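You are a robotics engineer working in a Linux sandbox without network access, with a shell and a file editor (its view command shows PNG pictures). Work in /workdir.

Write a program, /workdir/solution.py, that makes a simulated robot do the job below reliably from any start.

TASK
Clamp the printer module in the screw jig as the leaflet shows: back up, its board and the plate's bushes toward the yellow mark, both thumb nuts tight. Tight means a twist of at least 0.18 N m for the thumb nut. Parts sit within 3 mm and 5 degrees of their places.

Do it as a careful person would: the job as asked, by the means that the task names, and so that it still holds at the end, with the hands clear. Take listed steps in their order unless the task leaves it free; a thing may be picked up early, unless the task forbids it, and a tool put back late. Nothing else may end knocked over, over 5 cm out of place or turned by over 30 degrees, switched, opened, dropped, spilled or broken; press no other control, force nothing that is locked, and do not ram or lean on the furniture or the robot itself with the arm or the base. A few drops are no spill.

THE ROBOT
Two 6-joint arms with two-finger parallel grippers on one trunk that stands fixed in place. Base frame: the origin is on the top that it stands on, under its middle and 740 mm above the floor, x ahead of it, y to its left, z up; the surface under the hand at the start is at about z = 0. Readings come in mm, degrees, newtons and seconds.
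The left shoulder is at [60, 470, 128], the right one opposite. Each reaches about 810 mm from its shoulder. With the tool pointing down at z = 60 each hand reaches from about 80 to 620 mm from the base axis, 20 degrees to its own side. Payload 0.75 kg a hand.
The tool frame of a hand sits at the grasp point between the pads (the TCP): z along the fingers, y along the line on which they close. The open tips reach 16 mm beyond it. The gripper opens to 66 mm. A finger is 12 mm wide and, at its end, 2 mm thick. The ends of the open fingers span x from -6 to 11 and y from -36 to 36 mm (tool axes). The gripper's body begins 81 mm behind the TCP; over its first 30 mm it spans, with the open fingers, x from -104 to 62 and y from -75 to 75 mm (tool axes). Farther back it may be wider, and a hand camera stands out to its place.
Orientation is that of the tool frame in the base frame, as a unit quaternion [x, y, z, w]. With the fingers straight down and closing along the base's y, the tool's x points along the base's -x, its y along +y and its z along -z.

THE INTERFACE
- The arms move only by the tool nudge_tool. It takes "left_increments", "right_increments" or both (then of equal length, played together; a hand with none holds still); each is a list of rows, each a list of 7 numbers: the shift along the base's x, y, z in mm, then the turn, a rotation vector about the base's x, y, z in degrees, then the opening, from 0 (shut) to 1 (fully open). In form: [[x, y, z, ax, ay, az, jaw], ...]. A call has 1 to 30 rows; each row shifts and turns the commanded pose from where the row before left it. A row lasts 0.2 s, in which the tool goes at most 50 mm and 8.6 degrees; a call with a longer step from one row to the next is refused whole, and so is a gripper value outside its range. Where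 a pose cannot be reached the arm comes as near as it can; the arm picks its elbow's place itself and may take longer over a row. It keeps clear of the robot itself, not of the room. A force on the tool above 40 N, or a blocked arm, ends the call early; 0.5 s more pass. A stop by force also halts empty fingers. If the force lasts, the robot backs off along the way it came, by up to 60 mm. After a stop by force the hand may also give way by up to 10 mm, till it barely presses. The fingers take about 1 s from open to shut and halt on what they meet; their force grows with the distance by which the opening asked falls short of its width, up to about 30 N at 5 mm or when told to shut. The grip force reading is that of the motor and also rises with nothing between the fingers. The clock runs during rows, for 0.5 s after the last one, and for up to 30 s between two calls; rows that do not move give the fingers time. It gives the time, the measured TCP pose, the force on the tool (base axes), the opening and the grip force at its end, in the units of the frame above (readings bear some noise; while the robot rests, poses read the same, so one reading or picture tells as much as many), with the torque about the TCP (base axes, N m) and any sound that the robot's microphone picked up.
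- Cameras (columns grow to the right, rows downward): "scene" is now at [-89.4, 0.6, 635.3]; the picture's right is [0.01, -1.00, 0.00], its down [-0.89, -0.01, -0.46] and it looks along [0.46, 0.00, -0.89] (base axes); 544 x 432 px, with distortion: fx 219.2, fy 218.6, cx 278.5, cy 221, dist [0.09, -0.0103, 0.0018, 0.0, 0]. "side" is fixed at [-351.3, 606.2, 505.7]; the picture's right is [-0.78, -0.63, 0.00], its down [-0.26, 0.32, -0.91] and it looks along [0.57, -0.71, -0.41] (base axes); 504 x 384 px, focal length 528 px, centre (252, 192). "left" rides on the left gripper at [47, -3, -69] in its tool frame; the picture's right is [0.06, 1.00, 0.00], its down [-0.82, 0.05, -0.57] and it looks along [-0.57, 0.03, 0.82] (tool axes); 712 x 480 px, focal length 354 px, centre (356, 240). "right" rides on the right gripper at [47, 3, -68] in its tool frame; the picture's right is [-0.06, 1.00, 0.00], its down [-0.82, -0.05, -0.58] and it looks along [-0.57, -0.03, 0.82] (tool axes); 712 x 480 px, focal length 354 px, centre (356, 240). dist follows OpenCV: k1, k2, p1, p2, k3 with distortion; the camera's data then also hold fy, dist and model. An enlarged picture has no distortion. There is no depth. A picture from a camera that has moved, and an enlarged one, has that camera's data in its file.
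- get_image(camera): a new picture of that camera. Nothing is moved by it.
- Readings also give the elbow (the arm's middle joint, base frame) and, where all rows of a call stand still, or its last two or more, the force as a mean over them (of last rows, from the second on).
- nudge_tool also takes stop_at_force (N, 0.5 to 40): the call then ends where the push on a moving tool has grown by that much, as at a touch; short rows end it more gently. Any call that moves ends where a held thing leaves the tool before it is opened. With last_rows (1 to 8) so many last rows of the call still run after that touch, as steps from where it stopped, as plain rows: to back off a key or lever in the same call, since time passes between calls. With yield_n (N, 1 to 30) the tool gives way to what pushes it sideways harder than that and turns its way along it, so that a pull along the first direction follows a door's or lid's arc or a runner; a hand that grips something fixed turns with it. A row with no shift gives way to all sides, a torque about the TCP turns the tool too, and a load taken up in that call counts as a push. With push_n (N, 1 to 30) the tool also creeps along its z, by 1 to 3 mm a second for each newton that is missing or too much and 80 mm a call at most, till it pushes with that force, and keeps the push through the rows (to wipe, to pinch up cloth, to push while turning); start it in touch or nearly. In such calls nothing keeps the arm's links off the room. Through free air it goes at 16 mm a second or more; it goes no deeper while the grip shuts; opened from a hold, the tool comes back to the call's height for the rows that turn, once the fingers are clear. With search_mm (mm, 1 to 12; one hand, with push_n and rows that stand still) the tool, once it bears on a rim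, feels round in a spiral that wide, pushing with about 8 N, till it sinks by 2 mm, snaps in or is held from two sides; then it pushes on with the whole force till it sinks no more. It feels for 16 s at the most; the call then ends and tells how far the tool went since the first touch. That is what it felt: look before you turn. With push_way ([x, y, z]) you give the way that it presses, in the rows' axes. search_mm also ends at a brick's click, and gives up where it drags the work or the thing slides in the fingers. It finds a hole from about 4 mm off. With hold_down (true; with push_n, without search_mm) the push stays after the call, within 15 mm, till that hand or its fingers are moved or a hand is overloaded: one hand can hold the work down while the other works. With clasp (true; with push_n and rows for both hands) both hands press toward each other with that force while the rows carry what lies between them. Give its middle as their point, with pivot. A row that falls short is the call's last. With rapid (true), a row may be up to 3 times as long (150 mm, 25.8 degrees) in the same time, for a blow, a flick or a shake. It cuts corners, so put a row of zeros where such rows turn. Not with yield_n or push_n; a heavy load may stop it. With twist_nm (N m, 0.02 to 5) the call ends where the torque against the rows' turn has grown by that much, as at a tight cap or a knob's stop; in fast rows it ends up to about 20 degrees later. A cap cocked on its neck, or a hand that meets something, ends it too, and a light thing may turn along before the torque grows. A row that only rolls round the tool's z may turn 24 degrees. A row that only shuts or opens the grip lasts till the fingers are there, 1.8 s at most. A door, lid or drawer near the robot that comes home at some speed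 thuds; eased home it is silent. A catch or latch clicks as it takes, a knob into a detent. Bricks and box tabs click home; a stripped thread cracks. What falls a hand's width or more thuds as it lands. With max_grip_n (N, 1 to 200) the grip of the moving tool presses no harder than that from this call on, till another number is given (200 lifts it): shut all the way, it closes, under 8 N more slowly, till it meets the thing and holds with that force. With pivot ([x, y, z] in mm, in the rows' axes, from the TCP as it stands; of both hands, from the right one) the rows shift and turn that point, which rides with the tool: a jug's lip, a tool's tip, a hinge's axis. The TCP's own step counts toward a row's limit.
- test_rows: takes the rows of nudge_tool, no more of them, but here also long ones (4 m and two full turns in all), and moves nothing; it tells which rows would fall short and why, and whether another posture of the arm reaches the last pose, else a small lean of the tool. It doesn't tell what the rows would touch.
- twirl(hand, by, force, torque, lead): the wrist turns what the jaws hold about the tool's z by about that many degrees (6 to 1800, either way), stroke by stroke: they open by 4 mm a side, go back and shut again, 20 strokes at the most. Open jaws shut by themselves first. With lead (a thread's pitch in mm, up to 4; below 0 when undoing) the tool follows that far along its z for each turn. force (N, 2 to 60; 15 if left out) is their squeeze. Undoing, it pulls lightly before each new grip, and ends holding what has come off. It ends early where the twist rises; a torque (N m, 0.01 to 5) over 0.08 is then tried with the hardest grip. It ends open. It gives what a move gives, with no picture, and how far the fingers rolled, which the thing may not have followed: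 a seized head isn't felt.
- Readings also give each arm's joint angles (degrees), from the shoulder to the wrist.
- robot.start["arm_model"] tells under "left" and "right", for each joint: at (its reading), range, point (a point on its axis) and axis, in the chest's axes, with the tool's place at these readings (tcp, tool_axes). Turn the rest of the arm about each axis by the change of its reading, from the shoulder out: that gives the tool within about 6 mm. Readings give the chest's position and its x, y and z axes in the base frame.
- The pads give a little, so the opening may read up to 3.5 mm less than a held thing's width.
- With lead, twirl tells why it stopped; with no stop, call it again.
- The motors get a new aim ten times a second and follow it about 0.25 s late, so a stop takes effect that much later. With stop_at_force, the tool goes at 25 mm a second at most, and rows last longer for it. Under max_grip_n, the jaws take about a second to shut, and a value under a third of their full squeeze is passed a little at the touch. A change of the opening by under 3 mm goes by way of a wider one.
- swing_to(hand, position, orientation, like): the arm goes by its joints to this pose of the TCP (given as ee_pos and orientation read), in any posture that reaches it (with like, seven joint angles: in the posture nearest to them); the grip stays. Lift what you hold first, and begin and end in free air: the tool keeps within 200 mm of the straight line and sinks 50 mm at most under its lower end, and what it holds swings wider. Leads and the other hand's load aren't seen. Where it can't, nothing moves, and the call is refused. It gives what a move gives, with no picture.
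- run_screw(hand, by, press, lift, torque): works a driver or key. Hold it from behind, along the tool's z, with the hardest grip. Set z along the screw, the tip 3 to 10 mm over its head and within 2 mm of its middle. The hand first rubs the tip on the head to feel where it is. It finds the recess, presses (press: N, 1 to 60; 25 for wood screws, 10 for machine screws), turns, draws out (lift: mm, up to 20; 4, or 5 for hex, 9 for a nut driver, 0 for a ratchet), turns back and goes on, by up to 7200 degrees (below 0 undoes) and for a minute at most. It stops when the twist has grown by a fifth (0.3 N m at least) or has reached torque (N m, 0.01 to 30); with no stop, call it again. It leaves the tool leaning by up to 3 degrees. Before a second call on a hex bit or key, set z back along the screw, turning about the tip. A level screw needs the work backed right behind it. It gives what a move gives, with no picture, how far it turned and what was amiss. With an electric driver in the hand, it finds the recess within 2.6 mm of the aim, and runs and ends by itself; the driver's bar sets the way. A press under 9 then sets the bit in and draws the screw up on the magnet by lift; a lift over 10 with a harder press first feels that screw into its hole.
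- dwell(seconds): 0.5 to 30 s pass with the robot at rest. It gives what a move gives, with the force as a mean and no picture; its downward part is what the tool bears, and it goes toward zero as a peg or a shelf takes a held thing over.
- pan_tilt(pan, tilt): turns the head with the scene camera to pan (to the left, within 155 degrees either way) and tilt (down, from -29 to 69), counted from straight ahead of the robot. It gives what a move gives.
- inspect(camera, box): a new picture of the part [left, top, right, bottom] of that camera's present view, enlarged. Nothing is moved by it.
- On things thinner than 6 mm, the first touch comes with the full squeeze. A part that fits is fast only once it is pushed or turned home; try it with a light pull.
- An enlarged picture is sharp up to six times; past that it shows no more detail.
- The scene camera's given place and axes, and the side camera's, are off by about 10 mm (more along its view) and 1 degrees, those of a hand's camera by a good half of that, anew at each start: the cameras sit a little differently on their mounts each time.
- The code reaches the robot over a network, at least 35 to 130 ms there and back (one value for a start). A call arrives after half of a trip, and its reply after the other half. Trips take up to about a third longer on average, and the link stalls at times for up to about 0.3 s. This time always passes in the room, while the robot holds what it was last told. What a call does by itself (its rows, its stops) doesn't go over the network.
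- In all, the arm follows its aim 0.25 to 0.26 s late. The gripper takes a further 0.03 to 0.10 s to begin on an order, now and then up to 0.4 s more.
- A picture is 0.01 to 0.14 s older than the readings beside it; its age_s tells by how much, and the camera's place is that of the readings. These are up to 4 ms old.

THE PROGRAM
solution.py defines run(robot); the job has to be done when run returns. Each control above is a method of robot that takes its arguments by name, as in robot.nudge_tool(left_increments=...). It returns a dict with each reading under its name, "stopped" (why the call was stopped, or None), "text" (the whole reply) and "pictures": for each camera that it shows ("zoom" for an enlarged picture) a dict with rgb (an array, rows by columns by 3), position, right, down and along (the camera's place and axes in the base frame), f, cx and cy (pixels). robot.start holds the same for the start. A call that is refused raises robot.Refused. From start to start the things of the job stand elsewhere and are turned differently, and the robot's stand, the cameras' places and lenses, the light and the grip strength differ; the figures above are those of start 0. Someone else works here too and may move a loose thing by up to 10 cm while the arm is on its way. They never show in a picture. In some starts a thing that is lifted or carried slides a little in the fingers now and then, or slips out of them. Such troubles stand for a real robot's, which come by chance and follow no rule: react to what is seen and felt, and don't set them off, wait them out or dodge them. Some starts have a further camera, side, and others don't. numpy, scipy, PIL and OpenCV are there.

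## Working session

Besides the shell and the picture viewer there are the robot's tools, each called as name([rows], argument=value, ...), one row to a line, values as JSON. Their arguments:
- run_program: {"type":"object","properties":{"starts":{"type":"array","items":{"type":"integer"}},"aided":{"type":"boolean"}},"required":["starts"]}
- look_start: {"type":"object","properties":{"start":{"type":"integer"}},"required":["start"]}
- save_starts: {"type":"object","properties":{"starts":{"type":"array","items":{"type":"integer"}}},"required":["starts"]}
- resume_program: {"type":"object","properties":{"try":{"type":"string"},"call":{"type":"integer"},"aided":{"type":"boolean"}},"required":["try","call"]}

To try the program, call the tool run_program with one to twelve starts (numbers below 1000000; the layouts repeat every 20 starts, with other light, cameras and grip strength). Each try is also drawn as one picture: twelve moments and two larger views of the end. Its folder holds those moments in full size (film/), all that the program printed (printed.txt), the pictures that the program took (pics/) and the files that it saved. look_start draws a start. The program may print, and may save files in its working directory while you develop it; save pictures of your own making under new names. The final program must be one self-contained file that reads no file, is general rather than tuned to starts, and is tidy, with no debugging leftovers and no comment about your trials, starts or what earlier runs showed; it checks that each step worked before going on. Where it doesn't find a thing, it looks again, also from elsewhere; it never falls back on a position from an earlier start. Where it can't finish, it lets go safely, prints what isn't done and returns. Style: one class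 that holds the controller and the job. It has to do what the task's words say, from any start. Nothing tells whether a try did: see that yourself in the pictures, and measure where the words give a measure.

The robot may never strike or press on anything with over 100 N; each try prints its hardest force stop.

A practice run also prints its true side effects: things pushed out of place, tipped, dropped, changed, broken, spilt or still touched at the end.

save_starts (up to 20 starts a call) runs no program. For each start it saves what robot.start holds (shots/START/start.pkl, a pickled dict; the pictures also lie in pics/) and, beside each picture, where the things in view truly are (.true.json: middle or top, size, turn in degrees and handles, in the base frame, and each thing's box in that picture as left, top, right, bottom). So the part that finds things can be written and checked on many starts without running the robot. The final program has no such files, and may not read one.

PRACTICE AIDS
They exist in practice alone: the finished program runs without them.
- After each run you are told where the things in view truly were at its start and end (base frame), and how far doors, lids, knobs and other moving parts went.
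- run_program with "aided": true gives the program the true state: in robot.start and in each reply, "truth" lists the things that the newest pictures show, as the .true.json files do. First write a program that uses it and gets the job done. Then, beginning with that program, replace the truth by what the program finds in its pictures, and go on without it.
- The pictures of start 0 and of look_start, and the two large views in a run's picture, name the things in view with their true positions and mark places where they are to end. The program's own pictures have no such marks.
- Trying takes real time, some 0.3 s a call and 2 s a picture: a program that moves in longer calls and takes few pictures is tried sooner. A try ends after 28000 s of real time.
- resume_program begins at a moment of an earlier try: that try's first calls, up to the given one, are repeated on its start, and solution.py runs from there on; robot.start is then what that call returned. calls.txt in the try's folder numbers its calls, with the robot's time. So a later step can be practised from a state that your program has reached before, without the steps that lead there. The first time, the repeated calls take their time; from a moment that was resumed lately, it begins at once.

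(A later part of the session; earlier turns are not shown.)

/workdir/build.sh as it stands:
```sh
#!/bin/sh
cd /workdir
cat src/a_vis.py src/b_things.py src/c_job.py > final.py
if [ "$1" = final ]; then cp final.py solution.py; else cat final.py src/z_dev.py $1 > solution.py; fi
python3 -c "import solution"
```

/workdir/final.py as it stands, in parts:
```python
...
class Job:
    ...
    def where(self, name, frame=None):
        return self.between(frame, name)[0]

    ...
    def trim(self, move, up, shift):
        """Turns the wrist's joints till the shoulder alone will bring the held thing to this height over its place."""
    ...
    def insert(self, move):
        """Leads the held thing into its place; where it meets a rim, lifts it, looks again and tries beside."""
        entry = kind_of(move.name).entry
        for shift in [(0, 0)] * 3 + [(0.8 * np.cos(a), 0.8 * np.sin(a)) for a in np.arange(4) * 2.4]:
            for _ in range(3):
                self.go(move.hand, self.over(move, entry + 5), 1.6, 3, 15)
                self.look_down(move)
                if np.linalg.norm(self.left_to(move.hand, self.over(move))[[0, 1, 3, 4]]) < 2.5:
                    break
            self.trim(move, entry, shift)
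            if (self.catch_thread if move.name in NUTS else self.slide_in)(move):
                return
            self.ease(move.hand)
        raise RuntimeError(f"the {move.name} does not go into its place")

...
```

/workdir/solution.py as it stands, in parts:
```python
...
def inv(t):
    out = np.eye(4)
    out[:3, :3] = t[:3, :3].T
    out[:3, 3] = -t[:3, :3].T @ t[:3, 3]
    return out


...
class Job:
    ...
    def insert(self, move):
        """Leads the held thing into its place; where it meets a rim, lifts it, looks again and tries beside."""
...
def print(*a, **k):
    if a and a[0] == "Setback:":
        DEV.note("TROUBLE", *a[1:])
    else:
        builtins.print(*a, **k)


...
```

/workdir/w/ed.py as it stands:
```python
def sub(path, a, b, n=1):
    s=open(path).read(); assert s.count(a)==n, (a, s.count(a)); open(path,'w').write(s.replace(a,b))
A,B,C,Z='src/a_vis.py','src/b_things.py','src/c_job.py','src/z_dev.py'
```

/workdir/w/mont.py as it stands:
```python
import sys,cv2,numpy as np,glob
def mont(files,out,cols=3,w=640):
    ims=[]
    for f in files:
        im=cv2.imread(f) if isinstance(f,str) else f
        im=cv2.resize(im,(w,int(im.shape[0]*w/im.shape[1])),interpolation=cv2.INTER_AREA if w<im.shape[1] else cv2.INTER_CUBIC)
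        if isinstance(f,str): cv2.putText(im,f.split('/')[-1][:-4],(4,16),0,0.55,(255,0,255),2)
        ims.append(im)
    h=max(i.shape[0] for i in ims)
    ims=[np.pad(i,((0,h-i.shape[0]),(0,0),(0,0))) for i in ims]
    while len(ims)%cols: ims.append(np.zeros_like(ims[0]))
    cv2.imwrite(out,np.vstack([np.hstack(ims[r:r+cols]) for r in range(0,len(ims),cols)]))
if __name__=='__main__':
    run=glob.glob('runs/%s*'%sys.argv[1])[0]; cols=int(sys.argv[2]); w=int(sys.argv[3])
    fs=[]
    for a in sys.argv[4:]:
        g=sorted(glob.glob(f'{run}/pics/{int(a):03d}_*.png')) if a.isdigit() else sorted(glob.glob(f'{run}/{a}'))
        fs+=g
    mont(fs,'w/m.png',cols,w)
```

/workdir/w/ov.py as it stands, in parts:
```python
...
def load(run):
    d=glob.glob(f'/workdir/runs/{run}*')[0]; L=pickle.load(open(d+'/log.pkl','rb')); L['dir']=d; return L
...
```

View /workdir/w/m.png

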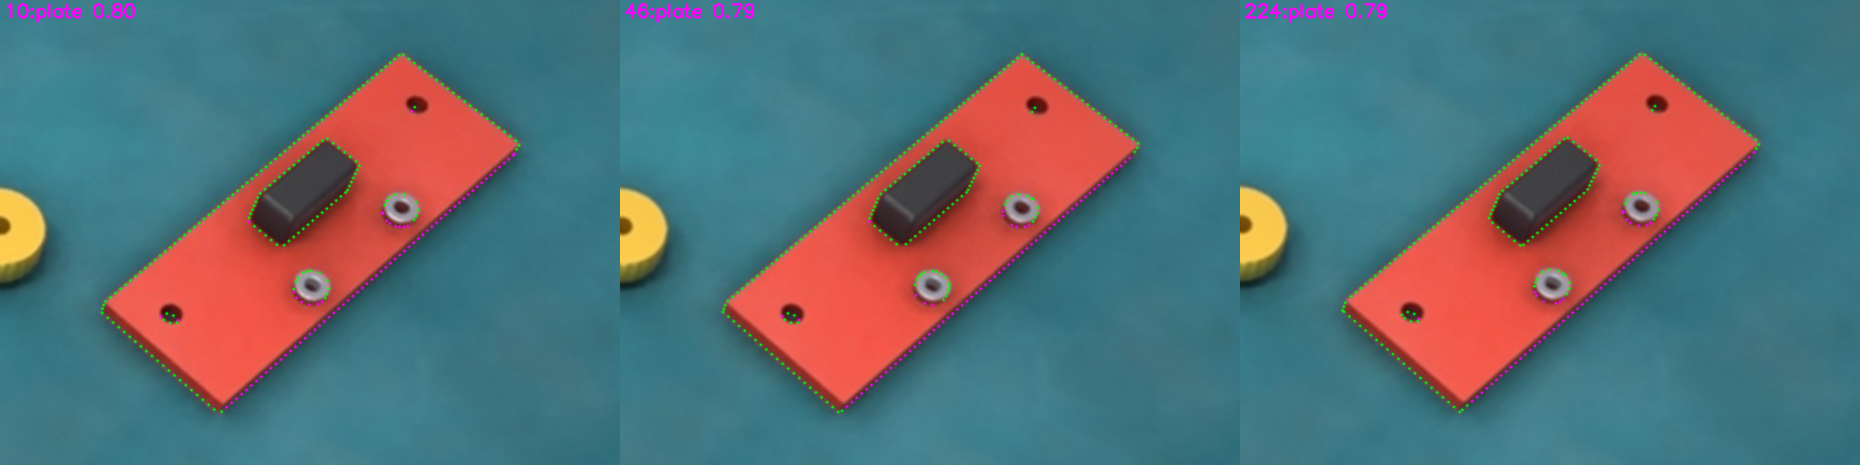

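```bash
cd /workdir && for d in runs/0{17,18,22,26,27}_start*; do c=$(grep -c '\] blocked' $d/notes.txt); if [ $c -gt 1 ]; then echo "== $d"; grep -E "PLAN|\] blocked|TROUBLE|slid in|caught|placed" $d/notes.txt | cut -c1-150; fi; done | head -150
```

```text
== runs/017_start22
[24|44] PLAN nest [ 77.05 193.71  -0.01] left cost 2.48 grasp [ 43.7  -21.25  25.56] [-0.    0.99  0.1 ] to jig [ 0.  0. 12.] 1.9s
[63|105] blocked [-1.   -1.68 35.07 -0.16 -0.54 -0.28]
[79|126] blocked [-1.57 -0.93 37.58  1.    1.95 -0.12]
[95|148] blocked [-1.27 -1.78 35.65  0.21 -0.01 -0.49]
[106|162] blocked [-1.11 -0.96 35.2   0.02 -0.09 -0.65]
[125|188] blocked [-1.12 -1.15 35.07  1.03 -0.35 -0.06]
[144|214] blocked [-1.29 -0.81 35.12  0.28  0.24 -1.  ]
[155|229] blocked [-1.21 -1.47 35.68  1.89 -0.41 -0.1 ]
[156|230] TROUBLE the nest does not go into its place
[181|264] PLAN nest [ 76.2  199.28   0.  ] left cost 2.48 grasp [-43.7   21.25  25.56] [-0.   -0.99  0.1 ] to jig [ 0.  0. 12.] 0.7s
[222|336] blocked [ 1.89  0.89 35.46 -0.05 -0.27 -0.06]
[243|365]   slid in [-1.6   1.23 -1.26 -1.15  1.22  0.07]
[248|371] placed nest True [-0.06  0.22  0.23 -0.52 -0.23 -0.05]
[248|371] PLAN module [325.09 233.02   0.  ] left cost 0.01 grasp [ 3.4  2.3 25. ] [-1.  0. -0.] to jig [ 0.   0.  16.5] 0.1s
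[291|433]   slid in [ 1.64  0.94 -0.65 -0.36  0.02 -0.09]
[296|439] placed module False [ 2.12  0.92 -0.09  0.12 -0.15 -0.06]
[296|439] PLAN module [275.23   9.71  16.42] right cost 0.0 grasp [-3.4  2.3 25. ] [ 1. -0. -0.] to jig [ 0.   0.  16.5] 0.1s
[301|451] TROUBLE the module is not where it was
[316|460] PLAN module [275.35   9.61  17.59] left cost 0.0 grasp [ 3.4  2.3 25. ] [-1.  0. -0.] to jig [ 0.   0.  16.5] 0.0s
[324|509] placed module False [ 2.22  1.42  0.39 -0.   -0.05 -0.33]
[351|546]   slid in [-1.32 -1.19  0.   -0.38  0.45 -0.3 ]
[356|552] placed module True [ 0.06 -0.34  1.49 -0.04  0.26  0.33]
[356|552] PLAN plate [ 347.65 -237.21    0.02] right cost 0.77 grasp [ 0.  -3.4 26. ] [-0.  1. -0.] to jig [ 0.   0.  49.5] 0.3s
[396|614]   slid in [-0.72  0.25 -0.59 -0.08  0.07 -0.01]
[401|620] placed plate True [-0.51  0.42 -0.37 -0.04  0.11 -0.06]
[401|620] PLAN nut 2 [ 330.58 -143.46   -0.  ] right cost 1.04 grasp [ 0.  0. 20.] [-1.  0. -0.] to jig [58.   0.  55.5] 2.6s
[436|679]   caught [ -0.95  -0.09   3.25   2.11   0.28 112.58]
[498|801] PLAN nut 1 [ 201.49 -152.04   -0.01] right cost 0.1 grasp [ 0.  0. 20.] [-0.5   0.87 -0.  ] to None [171. -24.   0.] 18.9s
[528|855] PLAN nut 1 [171.23 -24.73   0.  ] left cost 0.99 grasp [ 0.  0. 20.] [ 0.87 -0.5  -0.  ] to jig [-58.    0.   55.5] 0.8s
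[567|922]   caught [ -1.24   1.59   2.25  10.79  -4.93 106.81]
== runs/022_start119
[19|25] PLAN nest [ 81.87 174.95   0.02] left cost 2.85 grasp [-43.7  -21.25  25.56] [-0.    0.99  0.1 ] to jig [ 0.  0. 12.] 6.4s
[59|85]   slid in [ 0.26 -0.37 -0.87  0.04  0.17 -0.1 ]
[64|90] placed nest True [ 0.33  0.02  0.5   0.07  0.02 -0.08]
[64|90] PLAN module [230.96  96.13   0.  ] left cost 1.13 grasp [ 0.57  2.3  25.35] [-0.98  0.   -0.17] to jig [ 0.   0.  16.5] 0.4s
[103|145]   slid in [ 1.57  0.07  0.8   0.01 -0.03 -0.03]
[108|151] placed module True [1.77 0.32 0.57 0.04 0.07 0.1 ]
[108|151] PLAN plate [ 264.37 -454.06    0.01] right cost 0.6 grasp [ 0.  -3.4 26. ] [-0.  1. -0.] to jig [ 0.   0.  49.5] 0.4s
[141|204] blocked [-0.71 -0.16 14.12  0.08 -0.22  0.22]
[151|217] blocked [-1.11  0.65 14.02  0.06 -0.08  0.1 ]
[159|227] blocked [-1.22  0.05 13.88 -0.32 -0.34 -0.21]
[165|234] blocked [ 0.6   0.1  13.86 -0.27 -0.62  0.07]
[180|254] blocked [-1.63  1.   13.76 -0.32 -0.53  0.18]
[192|270] blocked [-0.27 -0.73 13.7  -0.58 -0.61 -0.12]
[203|284] blocked [-1.2   1.67 14.   -0.15 -0.73  0.01]
[204|285] TROUBLE the plate does not go into its place
[227|318] PLAN plate [ 273.87 -453.43    0.01] right cost 1.35 grasp [ 0.   -6.13 25.17] [-0.    0.98  0.17] to jig [ 0.   0.  49.5] 0.7s
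[268|383]   slid in [ 0.68  0.38 -0.15  0.07 -0.71 -0.26]
[273|389] placed plate True [-0.1  -0.11  0.31  0.31  0.12 -0.17]
[273|389] PLAN nut 2 [ 246.15 -250.69   -0.  ] right cost 1.46 grasp [ 0.  0. 20.] [-1.  0. -0.] to jig [58.   0.  55.5] 3.6s
[302|439]   caught [ -0.56   1.17   3.97   3.02  -1.43 117.32]
[360|548] PLAN nut 1 [313.52 -24.91  -0.  ] right cost 1.32 grasp [ 0.  0. 20.] [-0.87 -0.5  -0.  ] to jig [-58.    0.   55.5] 2.6s
[390|593]   caught [ -0.94   0.4    4.87   1.85   0.96 116.21]
== runs/022_start136
[21|31] PLAN nest [ 144.21 -145.2    -0.01] right cost 2.47 grasp [43.7  21.25 25.56] [-0.   -0.99  0.1 ] to jig [ 0.  0. 12.] 2.4s
[58|82] blocked [-0.59 -0.02 35.88 -0.81  0.18 -0.07]
[71|100] blocked [ 1.9   0.98 18.73  0.21  0.36  0.7 ]
[93|129] blocked [ 2.15  0.05 19.62 -1.08 -0.87  0.53]
[104|144] blocked [-1.13  1.09 37.56 -4.67  0.04  0.02]
[117|160] blocked [-2.38 -0.41 38.51 -0.81  0.3  -0.36]
[130|177] blocked [-0.5  -0.09 11.06  0.34  0.47  0.78]
[141|192] blocked [-0.45  0.26 35.87 -0.61 -1.27 -0.04]
[142|193] TROUBLE the nest does not go into its place
[167|221] PLAN nest [ 144.2  -144.84   -0.01] right cost 2.48 grasp [-43.7  -21.25  25.56] [-0.    0.99  0.1 ] to jig [ 0.  0. 12.] 1.7s
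[211|291]   slid in [-0.77  0.8   0.6   1.88  1.79  0.65]
[216|297] placed nest True [ 0.01 -0.38  0.39  0.38  0.27  0.09]
[216|297] PLAN module [268.8 116.7   0. ] left cost 1.1 grasp [ 0.57  2.3  25.35] [-0.98  0.   -0.17] to jig [ 0.   0.  16.5] 0.8s
[262|366] blocked [ 5.92  0.25 11.84  0.04 -1.44  0.55]
[273|380] blocked [ 1.78 -0.72 14.5   5.12 -8.67 -0.09]
[285|396] blocked [ 1.46 -0.05  9.9   0.06 -0.78 -0.19]
[294|408] TROUBLE the left hand cannot reach where it has to go
[319|440] PLAN module [270.29 117.12   0.  ] left cost 1.71 grasp [ 3.4  2.3 25. ] [-1.  0. -0.] to jig [ 0.   0.  16.5] 0.7s
[354|496]   slid in [-0.62 -1.25  1.43  0.1  -0.02  0.31]
[359|502] placed module True [-0.25  0.24  1.29  0.59 -0.5   0.09]
[359|502] PLAN plate [ 327.81 -234.7     0.02] right cost 0.4 grasp [ 0.   3.4 26. ] [-0. -1. -0.] to jig [ 0.   0.  49.5] 0.4s
[397|567] blocked [-0.63  0.08 12.93 -0.32 -0.77  0.08]
[410|583]   slid in [ 0.23  1.23 -0.73 -0.73 -1.33 -0.15]
[415|589] placed plate True [-0.26  0.74 -0.19 -0.61 -0.06 -0.01]
[415|589] PLAN nut 1 [ 432.65 -133.27   -0.  ] right cost 1.27 grasp [ 0.  0. 20.] [ 0.5   0.87 -0.  ] to jig [-58.    0.   55.5] 2.7s
[448|643]   caught [  0.49  -0.01   3.31  -3.33  -0.16 112.44]
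[505|754] PLAN nut 2 [ 356.31 -398.08   -0.  ] right cost 0.91 grasp [ 0.  0. 20.] [-0.87  0.5  -0.  ] to jig [58.   0.  55.5] 0.9s
[544|814]   caught [ -0.13   1.36   3.82   1.44  -0.85 112.38]
== runs/026_start119
[19|23] PLAN nest [ 83.18 174.86   0.02] left cost 2.85 grasp [43.7  21.25 25.56] [-0.   -0.99  0.1 ] to jig [ 0.  0. 12.] 1.9s
[58|80]   slid in [-0.24  0.64  0.31  0.05 -0.42 -0.2 ]
[63|86] placed nest True [-0.25 -0.31  0.52 -0.01 -0.   -0.1 ]
[63|86] PLAN module [232.1   96.55   0.  ] left cost 1.17 grasp [ 0.57  2.3  25.35] [-0.98  0.   -0.17] to jig [ 0.   0.  16.5] 0.6s
[99|137]   slid in [ 0.86  0.07  0.83  0.14 -0.22 -0.14]
[104|143] placed module True [ 0.97  0.09  0.38  0.08 -0.08 -0.06]
[104|143] PLAN plate [ 267.22 -454.      0.01] right cost 2.12 grasp [ 0.  -3.4 26. ] [-0.  1. -0.] to jig [ 0.   0.  49.5] 0.8s
[137|196] blocked [-0.89  0.69 17.37  0.23  0.13  0.12]
[142|202] blocked [-0.99  0.68 17.45  0.19  0.16  0.05]
[151|214] blocked [-1.36  0.35 17.55 -0.07  0.26 -0.07]
[160|226] blocked [-0.73  0.4  17.44 -0.41 -0.37 -0.16]
[171|240] blocked [-1.66  0.92 17.42 -0.41 -0.16 -0.03]
[185|258] blocked [-0.41 -0.66 17.57  0.09 -0.11  0.19]
[195|271] blocked [-0.62  0.45 17.52 -0.01 -0.42 -0.08]
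[196|272] TROUBLE the plate does not go into its place
[219|305] PLAN plate [ 272.38 -452.93    0.01] right cost 2.85 grasp [ 0.   -6.13 25.17] [-0.    0.98  0.17] to jig [ 0.   0.  49.5] 0.5s
[261|371]   slid in [ 0.29  0.61 -0.11  0.34 -0.53 -0.09]
[266|376] placed plate True [-0.02  0.47  0.45  0.47 -0.    0.04]
[266|376] PLAN nut 2 [ 246.76 -251.28   -0.  ] right cost 1.67 grasp [ 0.  0. 20.] [-0.5  -0.87 -0.  ] to jig [58.   0.  55.5] 2.0s
[298|428]   caught [ -0.74  -0.08   5.18   0.21   1.42 116.37]
[354|533] PLAN nut 1 [313.89 -25.5   -0.  ] right cost 1.19 grasp [ 0.  0. 20.] [-0.5  -0.87 -0.  ] to jig [-58.    0.   55.5] 1.0s
[394|592]   caught [ -0.82  -0.19   4.31   2.08   2.39 117.78]
== runs/027_start162
[24|52] PLAN nest [ 43.57 217.46  -0.  ] left cost 2.48 grasp [-43.7   21.25  25.56] [-0.   -0.99  0.1 ] to jig [ 0.  0. 12.] 0.6s
[31|63] TROUBLE the nest is not where it was
[49|77] PLAN nest [ 99.02 143.47  -0.01] left cost 2.48 grasp [ 43.7  -21.25  25.56] [-0.    0.99  0.1 ] to jig [ 0.  0. 12.] 1.0s
[91|147] blocked [ 1.6  -1.79 17.12 -0.53  0.36 -0.01]
[108|169] blocked [ 1.42 -1.64 21.96 -0.17 -0.64 -0.88]
[130|197] blocked [-0.03  0.01 13.32 -0.1  -0.49 -1.14]
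[145|217] blocked [-0.12 -0.53 13.45 -0.2  -0.51 -1.03]
[158|234] blocked [ 0.46 -0.88 12.93 -0.27 -0.6  -0.83]
[176|258] blocked [ 0.85 -1.04  9.09  0.44 -3.96 -0.6 ]
[196|284] blocked [-2.95  0.13 33.29 -0.28 -0.48 -0.08]
[197|285] TROUBLE the nest does not go into its place
[227|320] PLAN nest [ 97.96 142.23   0.  ] left cost 2.73 grasp [-43.7  21.6  26. ] [-0. -1. -0.] to jig [ 0.  0. 12.] 0.8s
[267|414]   slid in [-0.4  -0.14 -0.79 -0.37  0.46  0.08]
[272|420] placed nest True [-0.32 -0.25 -0.23  0.41 -0.12 -0.12]
[272|420] PLAN module [315.17 240.71  -0.  ] left cost 0.01 grasp [ 3.4  2.3 25. ] [-1.  0. -0.] to jig [ 0.   0.  16.5] 0.1s
[301|460]   slid in [-0.29  0.66  1.74  0.12 -0.02  0.03]
[306|465] placed module True [-0.4   0.69  0.59  0.45  0.2  -0.  ]
[306|465] PLAN plate [ 329.29 -232.89   -0.  ] right cost 2.17 grasp [ 0.  -3.4 26. ] [-0.  1. -0.] to jig [ 0.   0.  49.5] 0.4s
[348|525]   slid in [ 0.02 -0.4  -0.89 -0.26 -0.65 -0.03]
[353|531] placed plate True [ 0.28 -0.11 -0.67  0.19  0.32 -0.16]
[353|531] PLAN nut 1 [ 189.64 -146.39   -0.  ] right cost 0.78 grasp [ 0.  0. 20.] [-0.5  -0.87 -0.  ] to jig [58.   0.  55.5] 1.8s
[386|584]   caught [ -1.25  -0.28   2.64   2.31   1.3  112.21]
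[447|703] PLAN nut 2 [ 318.84 -138.55   -0.  ] right cost 0.1 grasp [ 0.  0. 20.] [-0.5  -0.87 -0.  ] to None [156. -42.   0.] 13.2s
[481|756] PLAN nut 2 [157.17 -39.72  -0.  ] left cost 0.93 grasp [ 0.  0. 20.] [ 0.  1. -0.] to jig [-58.    0.   55.5] 0.7s
[511|804]   caught [  0.47   0.1    4.09  -2.44  -0.1  111.78]
```

```bash
cd /workdir && python3 - <<'E'
import sys,pickle; sys.path.insert(0,'.')
import solution, numpy as np
np.set_printoptions(precision=2,suppress=True,linewidth=200)
L=pickle.load(open('runs/027_start162/log.pkl','rb'))['log']
for e in L:
    if 119<=e['n']<=133 or 250<e['n']<268:
        r=e['r']; print(e['n'],r['left_ee_pos'],r['left_grip_width'],r['left_finger_force'],r['left_contact_force'],r['left_torque'])
E
awk -F'[][|]' '$2>=124 && $2<=131' runs/027_start162/notes.txt | cut -c1-200; ls runs/027_start162/film | head -20
```

```text
119 [278.0, 50.9, 81.9] 11.4 22.0 [-0.6, 0.9, -2.7] [-0.11, 0.01, 0.02]
120 [277.6, 51.1, 77.3] 11.4 21.7 [-3.1, 6.8, 0.6] [0.11, -0.04, -0.04]
121 [277.3, 51.1, 74.2] 11.4 21.5 [-1.3, 0.6, 3.5] [0.42, 0.04, 0.01]
122 [277.3, 51.0, 73.8] 11.4 22.3 [-3.9, 8.4, 5.1] [-0.2, -0.07, -0.03]
123 [277.4, 51.0, 73.7] 11.4 22.1 [-5.4, 12.6, 5.7] [-0.43, 0.01, -0.14]
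124 [277.9, 51.0, 72.6] 11.5 21.2 [-2.7, 8.3, 6.2] [0.07, 0.23, -0.06]
125 [277.5, 51.4, 67.3] 11.5 21.8 [6.2, -11.8, -2.1] [0.37, 0.19, 0.01]
126 [277.5, 51.7, 60.1] 11.5 21.8 [1.6, -1.6, 3.1] [0.35, 0.15, 0.03]
127 [277.6, 51.8, 54.3] 11.5 21.4 [-0.9, -0.9, 4.1] [0.41, 0.11, -0.1]
128 [278.3, 51.4, 52.2] 11.5 22.4 [-0.6, -1.7, 16.1] [0.59, 0.76, -0.21]
129 [278.3, 51.4, 52.1] 11.5 21.7 [-2.9, 7.6, 9.7] [0.06, 0.33, -0.06]
130 [278.3, 51.2, 51.9] 11.5 21.7 [-2.6, 8.2, 11.6] [0.08, 0.51, -0.12]
131 [278.3, 51.2, 52.1] 11.4 21.4 [0.0, 3.2, -4.9] [-0.35, 0.14, -0.09]
132 [276.8, 51.1, 82.5] 11.4 22.0 [-0.6, -1.4, -7.5] [-0.27, -0.2, -0.07]
251 [281.7, 51.8, 80.0] 11.2 22.5 [7.2, -11.9, -1.7] [0.38, 0.12, -0.03]
253 [281.5, 51.3, 80.3] 11.2 21.7 [-2.3, 3.7, -3.4] [0.1, 0.01, 0.02]
254 [283.3, 48.2, 81.3] 11.2 22.0 [2.6, -3.7, 0.3] [0.3, 0.23, -0.02]
255 [282.8, 49.7, 81.3] 11.2 22.1 [-0.3, 0.4, -4.0] [-0.24, -0.24, -0.03]
256 [282.6, 49.9, 81.4] 11.2 22.4 [2.7, -3.9, -2.5] [-0.25, -0.2, 0.03]
257 [281.5, 50.3, 80.9] 11.2 21.8 [3.6, -7.2, -2.1] [-0.11, -0.16, 0.05]
258 [281.4, 50.1, 78.2] 11.2 21.7 [1.3, -1.4, 3.9] [0.32, 0.24, -0.01]
259 [281.5, 50.1, 74.3] 11.2 21.5 [0.3, 1.6, 5.2] [0.2, 0.28, -0.04]
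260 [281.4, 51.2, 68.7] 11.2 22.2 [-6.0, 10.2, -2.3] [-0.23, -0.22, 0.02]
261 [281.2, 51.3, 60.0] 11.2 21.9 [1.5, -2.5, 3.8] [0.31, 0.19, -0.02]
262 [281.7, 51.8, 52.2] 11.2 22.0 [-0.2, -2.0, 2.9] [0.42, 0.07, 0.02]
263 [281.4, 51.5, 45.4] 11.2 22.4 [1.3, 0.5, 3.4] [0.34, 0.2, -0.03]
264 [281.7, 51.4, 39.2] 11.2 21.9 [1.5, -0.8, 2.5] [0.39, 0.14, -0.02]
265 [281.7, 51.3, 37.9] 11.2 22.4 [-6.4, 13.2, 3.8] [-0.45, -0.25, -0.01]
266 [281.8, 51.2, 37.8] 11.2 22.0 [-5.0, 6.9, 8.7] [-0.13, -0.18, -0.01]
267 [281.7, 51.1, 37.6] 11.2 22.1 [-7.6, 11.6, 11.2] [-0.25, -0.38, -0.06]
[124|188]     dip  [0.24 0.   0.   0.  ] -> [-0.53  0.17 34.37  1.35 -0.23 -0.05] 0.66 [-2.7, 8.3, 6.2]
[125|190]     step l 6.3 left [-0.09  0.36 -1.05 -0.09 -0.09  0.38] lag [ 0.23 -2.7   0.11 -0.32 -0.38  0.56] F [6.2, -11.8, -2.1]
[126|191]     step l 7.5 left [-0.1   0.09 -0.39 -0.07  0.15  0.33] lag [ 0.17 -0.25 -0.15 -0.06 -0.11  0.27] F [1.6, -1.6, 3.1]
[127|193]     step l 6.9 left [-0.11 -0.05 -1.12 -0.18  0.01  0.35] lag [-0.17 -0.26  0.04 -0.03 -0.42  0.45] F [-0.9, -0.9, 4.1]
[128|194]     step l 7.6 left [-0.79  0.39 -5.49 -0.1   0.11  0.73] lag [-0.15  0.09  0.36 -0.2  -0.89  0.97] F [-0.6, -1.7, 16.1]
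[129|196]     dip  [0.47 0.   0.   0.  ] -> [-0.   -0.11 13.67 -0.1  -0.24 -0.94] 0.79 [-2.9, 7.6, 9.7]
[130|197]     dip  [0.47 0.   0.   0.  ] -> [-0.03  0.01 13.32 -0.1  -0.49 -1.14] 1.09 [-2.6, 8.2, 11.6]
[130|197] blocked [-0.03  0.01 13.32 -0.1  -0.49 -1.14]
00_0s.png
01_54s.png
02_88s.png
03_129s.png
04_180s.png
05_249s.png
06_313s.png
07_441s.png
08_607s.png
09_741s.png
10_839s.png
11_921s.png
```

```bash
cd /workdir && python3 w/mont.py 027_start162 2 900 film/05_249s.png film/04_180s.png
```

```text
(no output)
```

View /workdir/w/m.png

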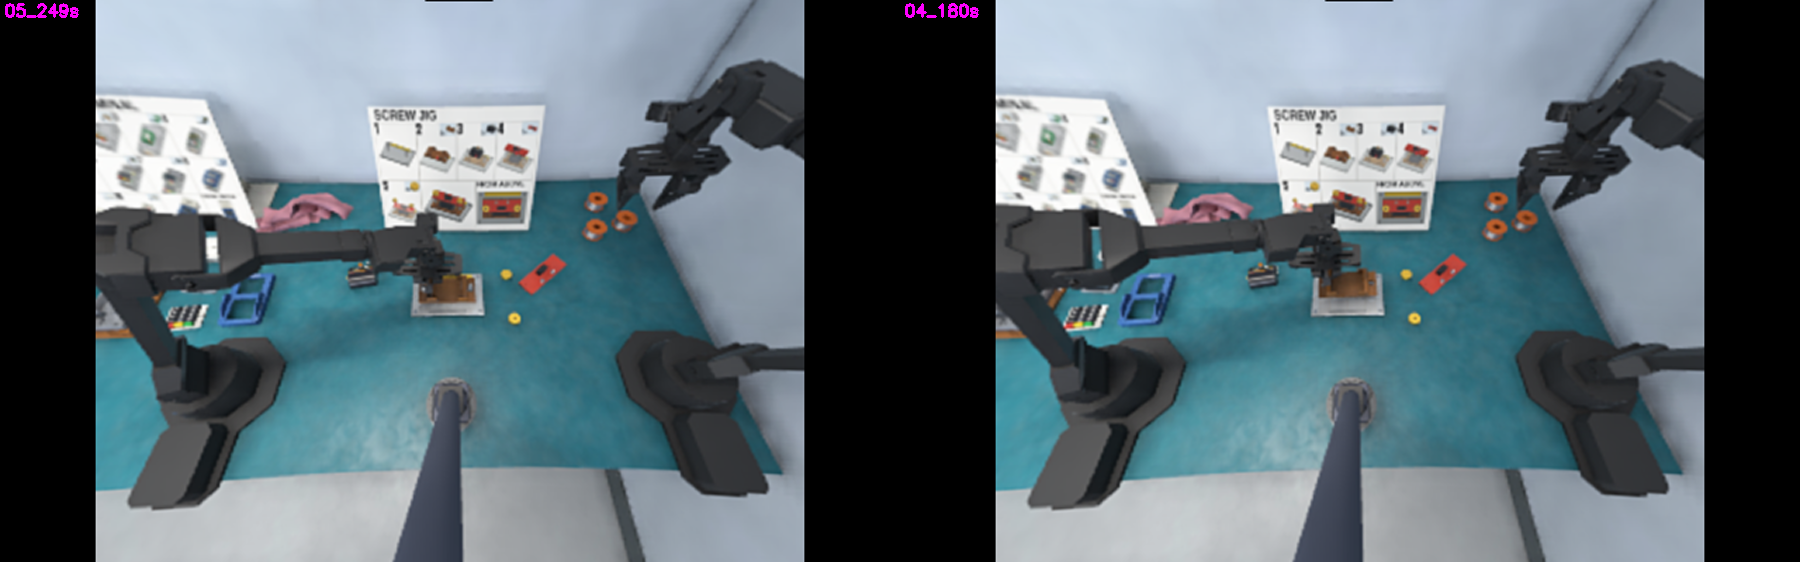

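```bash
cd /workdir && cat > w/tl.py <<'E'
import sys,pickle,glob,re; sys.path.insert(0,'.')
import solution as S, numpy as np
rows=[]
for d in sorted(sum([glob.glob(f'runs/{r}_start*') for r in ('017','018','022','026','027')],[])):
    F=pickle.load(open(d+'/log.pkl','rb'))['fits']
    ev=[(int(m[1]),m[2],m[3]) for m in re.finditer(r'^\[(\d+)\|\d+\]\s+(blocked|slid in|caught) (.*)$',open(d+'/notes.txt').read(),re.M)]
    for n,what,off in ev:
        held=[(f['n'],f['name'],f['parent'][f['name']],f) for f in F if f['n']<n and f['parent'].get(f['name']) in S.HANDS and f['name'] not in S.HANDS]
        _,name,hand,f=held[-1]
        k=F.index(f) if False else [i for i,g in enumerate(F) if g is f][0]
        j=k
        while F[j-1]['parent'].get(name)==hand: j-=1
        z0=(S.inv(F[j]['frames'][name])@F[j]['frames'][hand])[:3,2]; z=(S.inv(f['seen'].at)@f['frames'][hand])[:3,2]
        rows.append((np.degrees(np.arccos(min(1,z0@z))),d[5:],n,name,what,off))
rows.sort(reverse=True)
for r in rows[:45]: print('%.1f'%r[0],*r[1:])
print(len(rows))
for nm in ('nest','module','plate','nut'): print(nm,[(w,sum(r[3].startswith(nm) and r[4]==w for r in rows)) for w in ('blocked','slid in','caught')])
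E
python3 w/tl.py
```

```text
18.7 027_start162 196 nest blocked [-2.95  0.13 33.29 -0.28 -0.48 -0.08]
18.2 027_start162 176 nest blocked [ 0.85 -1.04  9.09  0.44 -3.96 -0.6 ]
18.0 027_start162 158 nest blocked [ 0.46 -0.88 12.93 -0.27 -0.6  -0.83]
17.9 027_start162 145 nest blocked [-0.12 -0.53 13.45 -0.2  -0.51 -1.03]
17.2 027_start162 130 nest blocked [-0.03  0.01 13.32 -0.1  -0.49 -1.14]
14.0 022_start136 141 nest blocked [-0.45  0.26 35.87 -0.61 -1.27 -0.04]
13.3 022_start136 117 nest blocked [-2.38 -0.41 38.51 -0.81  0.3  -0.36]
13.2 022_start136 130 nest blocked [-0.5  -0.09 11.06  0.34  0.47  0.78]
12.7 022_start136 104 nest blocked [-1.13  1.09 37.56 -4.67  0.04  0.02]
11.4 022_start136 285 module blocked [ 1.46 -0.05  9.9   0.06 -0.78 -0.19]
11.2 022_start136 273 module blocked [ 1.78 -0.72 14.5   5.12 -8.67 -0.09]
10.0 018_start46 186 module slid in [-0.82  0.69  0.86 -0.08 -0.14  0.13]
9.1 018_start44 205 module slid in [ 0.54 -0.01  0.58 -0.28 -0.26  0.09]
9.1 022_start138 85 nest slid in [-0.39 -1.12 -0.67 -0.72  0.44 -0.29]
8.6 027_start162 108 nest blocked [ 1.42 -1.64 21.96 -0.17 -0.64 -0.88]
8.5 022_start100 113 module slid in [ 0.64  0.51  1.27 -0.35  0.08  0.02]
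8.0 022_start136 93 nest blocked [ 2.15  0.05 19.62 -1.08 -0.87  0.53]
8.0 017_start23 101 module slid in [ 0.94  1.03  2.1  -0.09  0.   -0.02]
7.9 017_start26 101 module slid in [ 1.36  0.84  0.58 -0.36  0.21  0.13]
7.9 018_start44 166 module slid in [ 1.63 -1.29 -0.06 -0.43 -0.49  0.23]
7.8 027_start161 167 module slid in [ 0.42  1.4   1.07 -0.07 -0.29  0.02]
7.8 027_start161 129 module slid in [ 1.16 -0.22  1.24 -0.08 -0.01  0.04]
7.6 026_start29 144 module slid in [-0.36 -0.1   1.37  0.08 -0.27  0.09]
7.5 026_start117 145 module slid in [-0.85  0.32  1.84 -0.89 -0.85 -0.16]
7.2 026_start117 93 module slid in [ 1.58  1.53  0.85  0.05  0.06 -0.07]
7.0 017_start22 567 nut 1 caught [ -1.24   1.59   2.25  10.79  -4.93 106.81]
5.9 022_start157 64 nest slid in [-1.36 -0.13 -0.83 -0.14  0.26 -0.35]
5.3 018_start29 87 nest slid in [ 0.2   0.5  -0.98  0.4   0.83 -0.14]
5.1 022_start117 202 plate slid in [-1.3   0.35 -0.34 -0.64 -1.41  0.  ]
4.9 026_start29 96 nest slid in [-0.41 -0.37  0.07 -0.43 -0.45 -0.17]
4.8 017_start21 178 module slid in [-0.39  1.63  0.38 -0.73 -0.48  0.17]
4.6 026_start160 114 module slid in [-1.28 -0.27  0.91 -0.39  0.14 -0.1 ]
4.6 017_start21 117 module slid in [ 3.05  0.73  0.35 -0.53 -0.15  0.04]
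4.5 026_start160 192 plate slid in [-0.14  0.71  0.11 -0.11 -0.41 -0.14]
4.5 022_start117 129 module slid in [ 1.05  0.45  0.9  -0.5  -0.18  0.04]
4.5 017_start26 60 nest slid in [ 0.42 -0.58 -0.34  0.73 -0.71  0.16]
4.4 027_start174 64 nest slid in [ 0.11  1.36 -1.84 -0.3  -0.12 -0.17]
4.3 017_start26 219 nut 1 caught [  0.93   0.73   4.72  -2.77  -6.97 110.73]
4.2 017_start32 185 plate slid in [-0.    0.46  0.62 -0.31 -0.5   0.21]
4.0 027_start161 115 module blocked [-1.77  0.66  4.33  0.27  0.52 -0.19]
4.0 022_start138 121 module slid in [ 0.43  0.15  0.35  0.08 -0.24  0.1 ]
3.8 026_start117 56 nest slid in [ 0.3  -0.17  1.9   0.23 -0.32 -0.03]
3.8 027_start171 66 nest slid in [ 0.23 -0.1  -0.97  0.19  0.02  0.22]
3.7 022_start126 153 plate slid in [ 0.23  0.35  0.28 -0.01 -0.08 -0.11]
3.6 027_start161 345 nut 2 caught [  0.5    0.48   1.51  -6.24  -1.23 102.52]
361
nest [('blocked', 27), ('slid in', 59), ('caught', 0)]
module [('blocked', 4), ('slid in', 73), ('caught', 0)]
plate [('blocked', 18), ('slid in', 59), ('caught', 0)]
nut [('blocked', 4), ('slid in', 0), ('caught', 117)]
```

```bash
cd /workdir && python3 - <<'E'
import sys; sys.path.insert(0,'w')
from ed import *
sub(C,'''                    break
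            self.trim(move, entry, shift)
''','''                    break
            if self.where(move.hand, move.name)[:3, 2] @ move.grasp[:3, 2] < np.cos(np.radians(11)):
                raise RuntimeError(f"the {move.name} has turned too far in the fingers")
            self.trim(move, entry, shift)
''')
E
./build.sh; cat > w/col3.py <<'E'
import sys; sys.path.insert(0,'w'); sys.path.insert(0,'.')
from final import *
import json,pickle,glob
np.set_printoptions(precision=2,suppress=True,linewidth=200)
out=[]
for d in glob.glob('shots/*'):
    n=int(d[6:]); st=pickle.load(open(d+'/start.pkl','rb'))
    for k,c in enumerate(('scene','left','right')):
        rgb=np.float32(st['pictures'][c]['rgb']); h,s,l=cv2.split(cv2.cvtColor(rgb,cv2.COLOR_RGB2HSV)); m=(h>160)&(h<215)&(s>0.3)&(l>30)
        mat=np.median(rgb[m],0); g=rgb[...,1]
        noise=np.median(np.abs(g-cv2.GaussianBlur(g,(0,0),1))[m])
        e=np.hypot(cv2.Sobel(g,5,1,0),cv2.Sobel(g,5,0,1)); b=cv2.GaussianBlur(g,(0,0),2); eb=np.hypot(cv2.Sobel(b,5,1,0),cv2.Sobel(b,5,0,1))
        top=eb>np.percentile(eb,99); sharp=np.percentile(e[top],90)/np.percentile(eb[top],90)
        out.append([n,k,mat[1],np.log(mat[2]/mat[0]),noise,sharp,(l>250).mean()])
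out=np.array(out)
for k,c in enumerate(('scene','left','right')):
    o=out[out[:,1]==k]
    for j,w in enumerate(('light','blue','noise','sharp','clip')):
        s=o[np.argsort(o[:,2+j])]; print(c,w,'low',[(int(r[0]),round(float(r[2+j]),2)) for r in s[:4]],'med %.2f'%np.median(s[:,2+j]),'high',[(int(r[0]),round(float(r[2+j]),2)) for r in s[::-1][:4]])
E
python3 w/col3.py
```

```text
scene light low [(330, 72.0), (347, 81.0), (18, 86.0), (336, 90.0)] med 114.00 high [(13, 155.0), (355, 150.0), (325, 148.0), (358, 145.0)]
scene blue low [(127, 0.65), (149, 0.66), (305, 0.66), (101, 0.68)] med 0.82 high [(326, 1.07), (168, 1.02), (330, 1.01), (365, 1.0)]
scene noise low [(158, 0.56), (330, 0.57), (306, 0.57), (103, 0.58)] med 0.68 high [(126, 0.93), (325, 0.85), (374, 0.85), (305, 0.85)]
scene sharp low [(150, 2.18), (119, 2.24), (0, 2.29), (320, 2.31)] med 2.63 high [(304, 2.96), (156, 2.93), (132, 2.93), (6, 2.92)]
scene clip low [(102, 0.0), (346, 0.0), (8, 0.0), (357, 0.0)] med 0.00 high [(13, 0.19), (374, 0.12), (358, 0.1), (105, 0.06)]
left light low [(1, 80.0), (319, 84.0), (120, 88.0), (308, 89.0)] med 113.00 high [(358, 173.0), (363, 148.0), (378, 142.0), (140, 141.0)]
left blue low [(305, 0.65), (101, 0.66), (375, 0.68), (359, 0.7)] med 0.82 high [(168, 1.0), (334, 0.97), (326, 0.95), (105, 0.94)]
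left noise low [(319, 0.44), (153, 0.44), (120, 0.45), (139, 0.45)] med 0.49 high [(140, 0.61), (363, 0.6), (344, 0.59), (13, 0.58)]
left sharp low [(351, 1.9), (130, 1.9), (124, 1.92), (305, 2.0)] med 2.57 high [(109, 3.26), (374, 3.26), (304, 3.21), (16, 3.16)]
left clip low [(308, 0.0), (356, 0.0), (354, 0.0), (102, 0.0)] med 0.00 high [(363, 0.19), (140, 0.18), (123, 0.17), (358, 0.15)]
right light low [(126, 67.0), (103, 73.0), (18, 73.0), (301, 75.0)] med 96.00 high [(117, 142.0), (154, 134.0), (121, 133.0), (309, 126.0)]
right blue low [(305, 0.65), (158, 0.67), (106, 0.72), (118, 0.73)] med 0.86 high [(139, 1.14), (344, 1.13), (326, 1.11), (150, 1.1)]
right noise low [(103, 0.44), (319, 0.44), (143, 0.44), (16, 0.44)] med 0.48 high [(117, 0.61), (121, 0.59), (321, 0.59), (309, 0.56)]
right sharp low [(19, 1.86), (103, 1.87), (157, 1.89), (341, 1.9)] med 2.47 high [(148, 3.07), (155, 3.06), (315, 3.05), (131, 3.04)]
right clip low [(341, 0.0), (369, 0.0), (147, 0.0), (319, 0.0)] med 0.01 high [(6, 0.16), (318, 0.15), (151, 0.15), (13, 0.14)]
```

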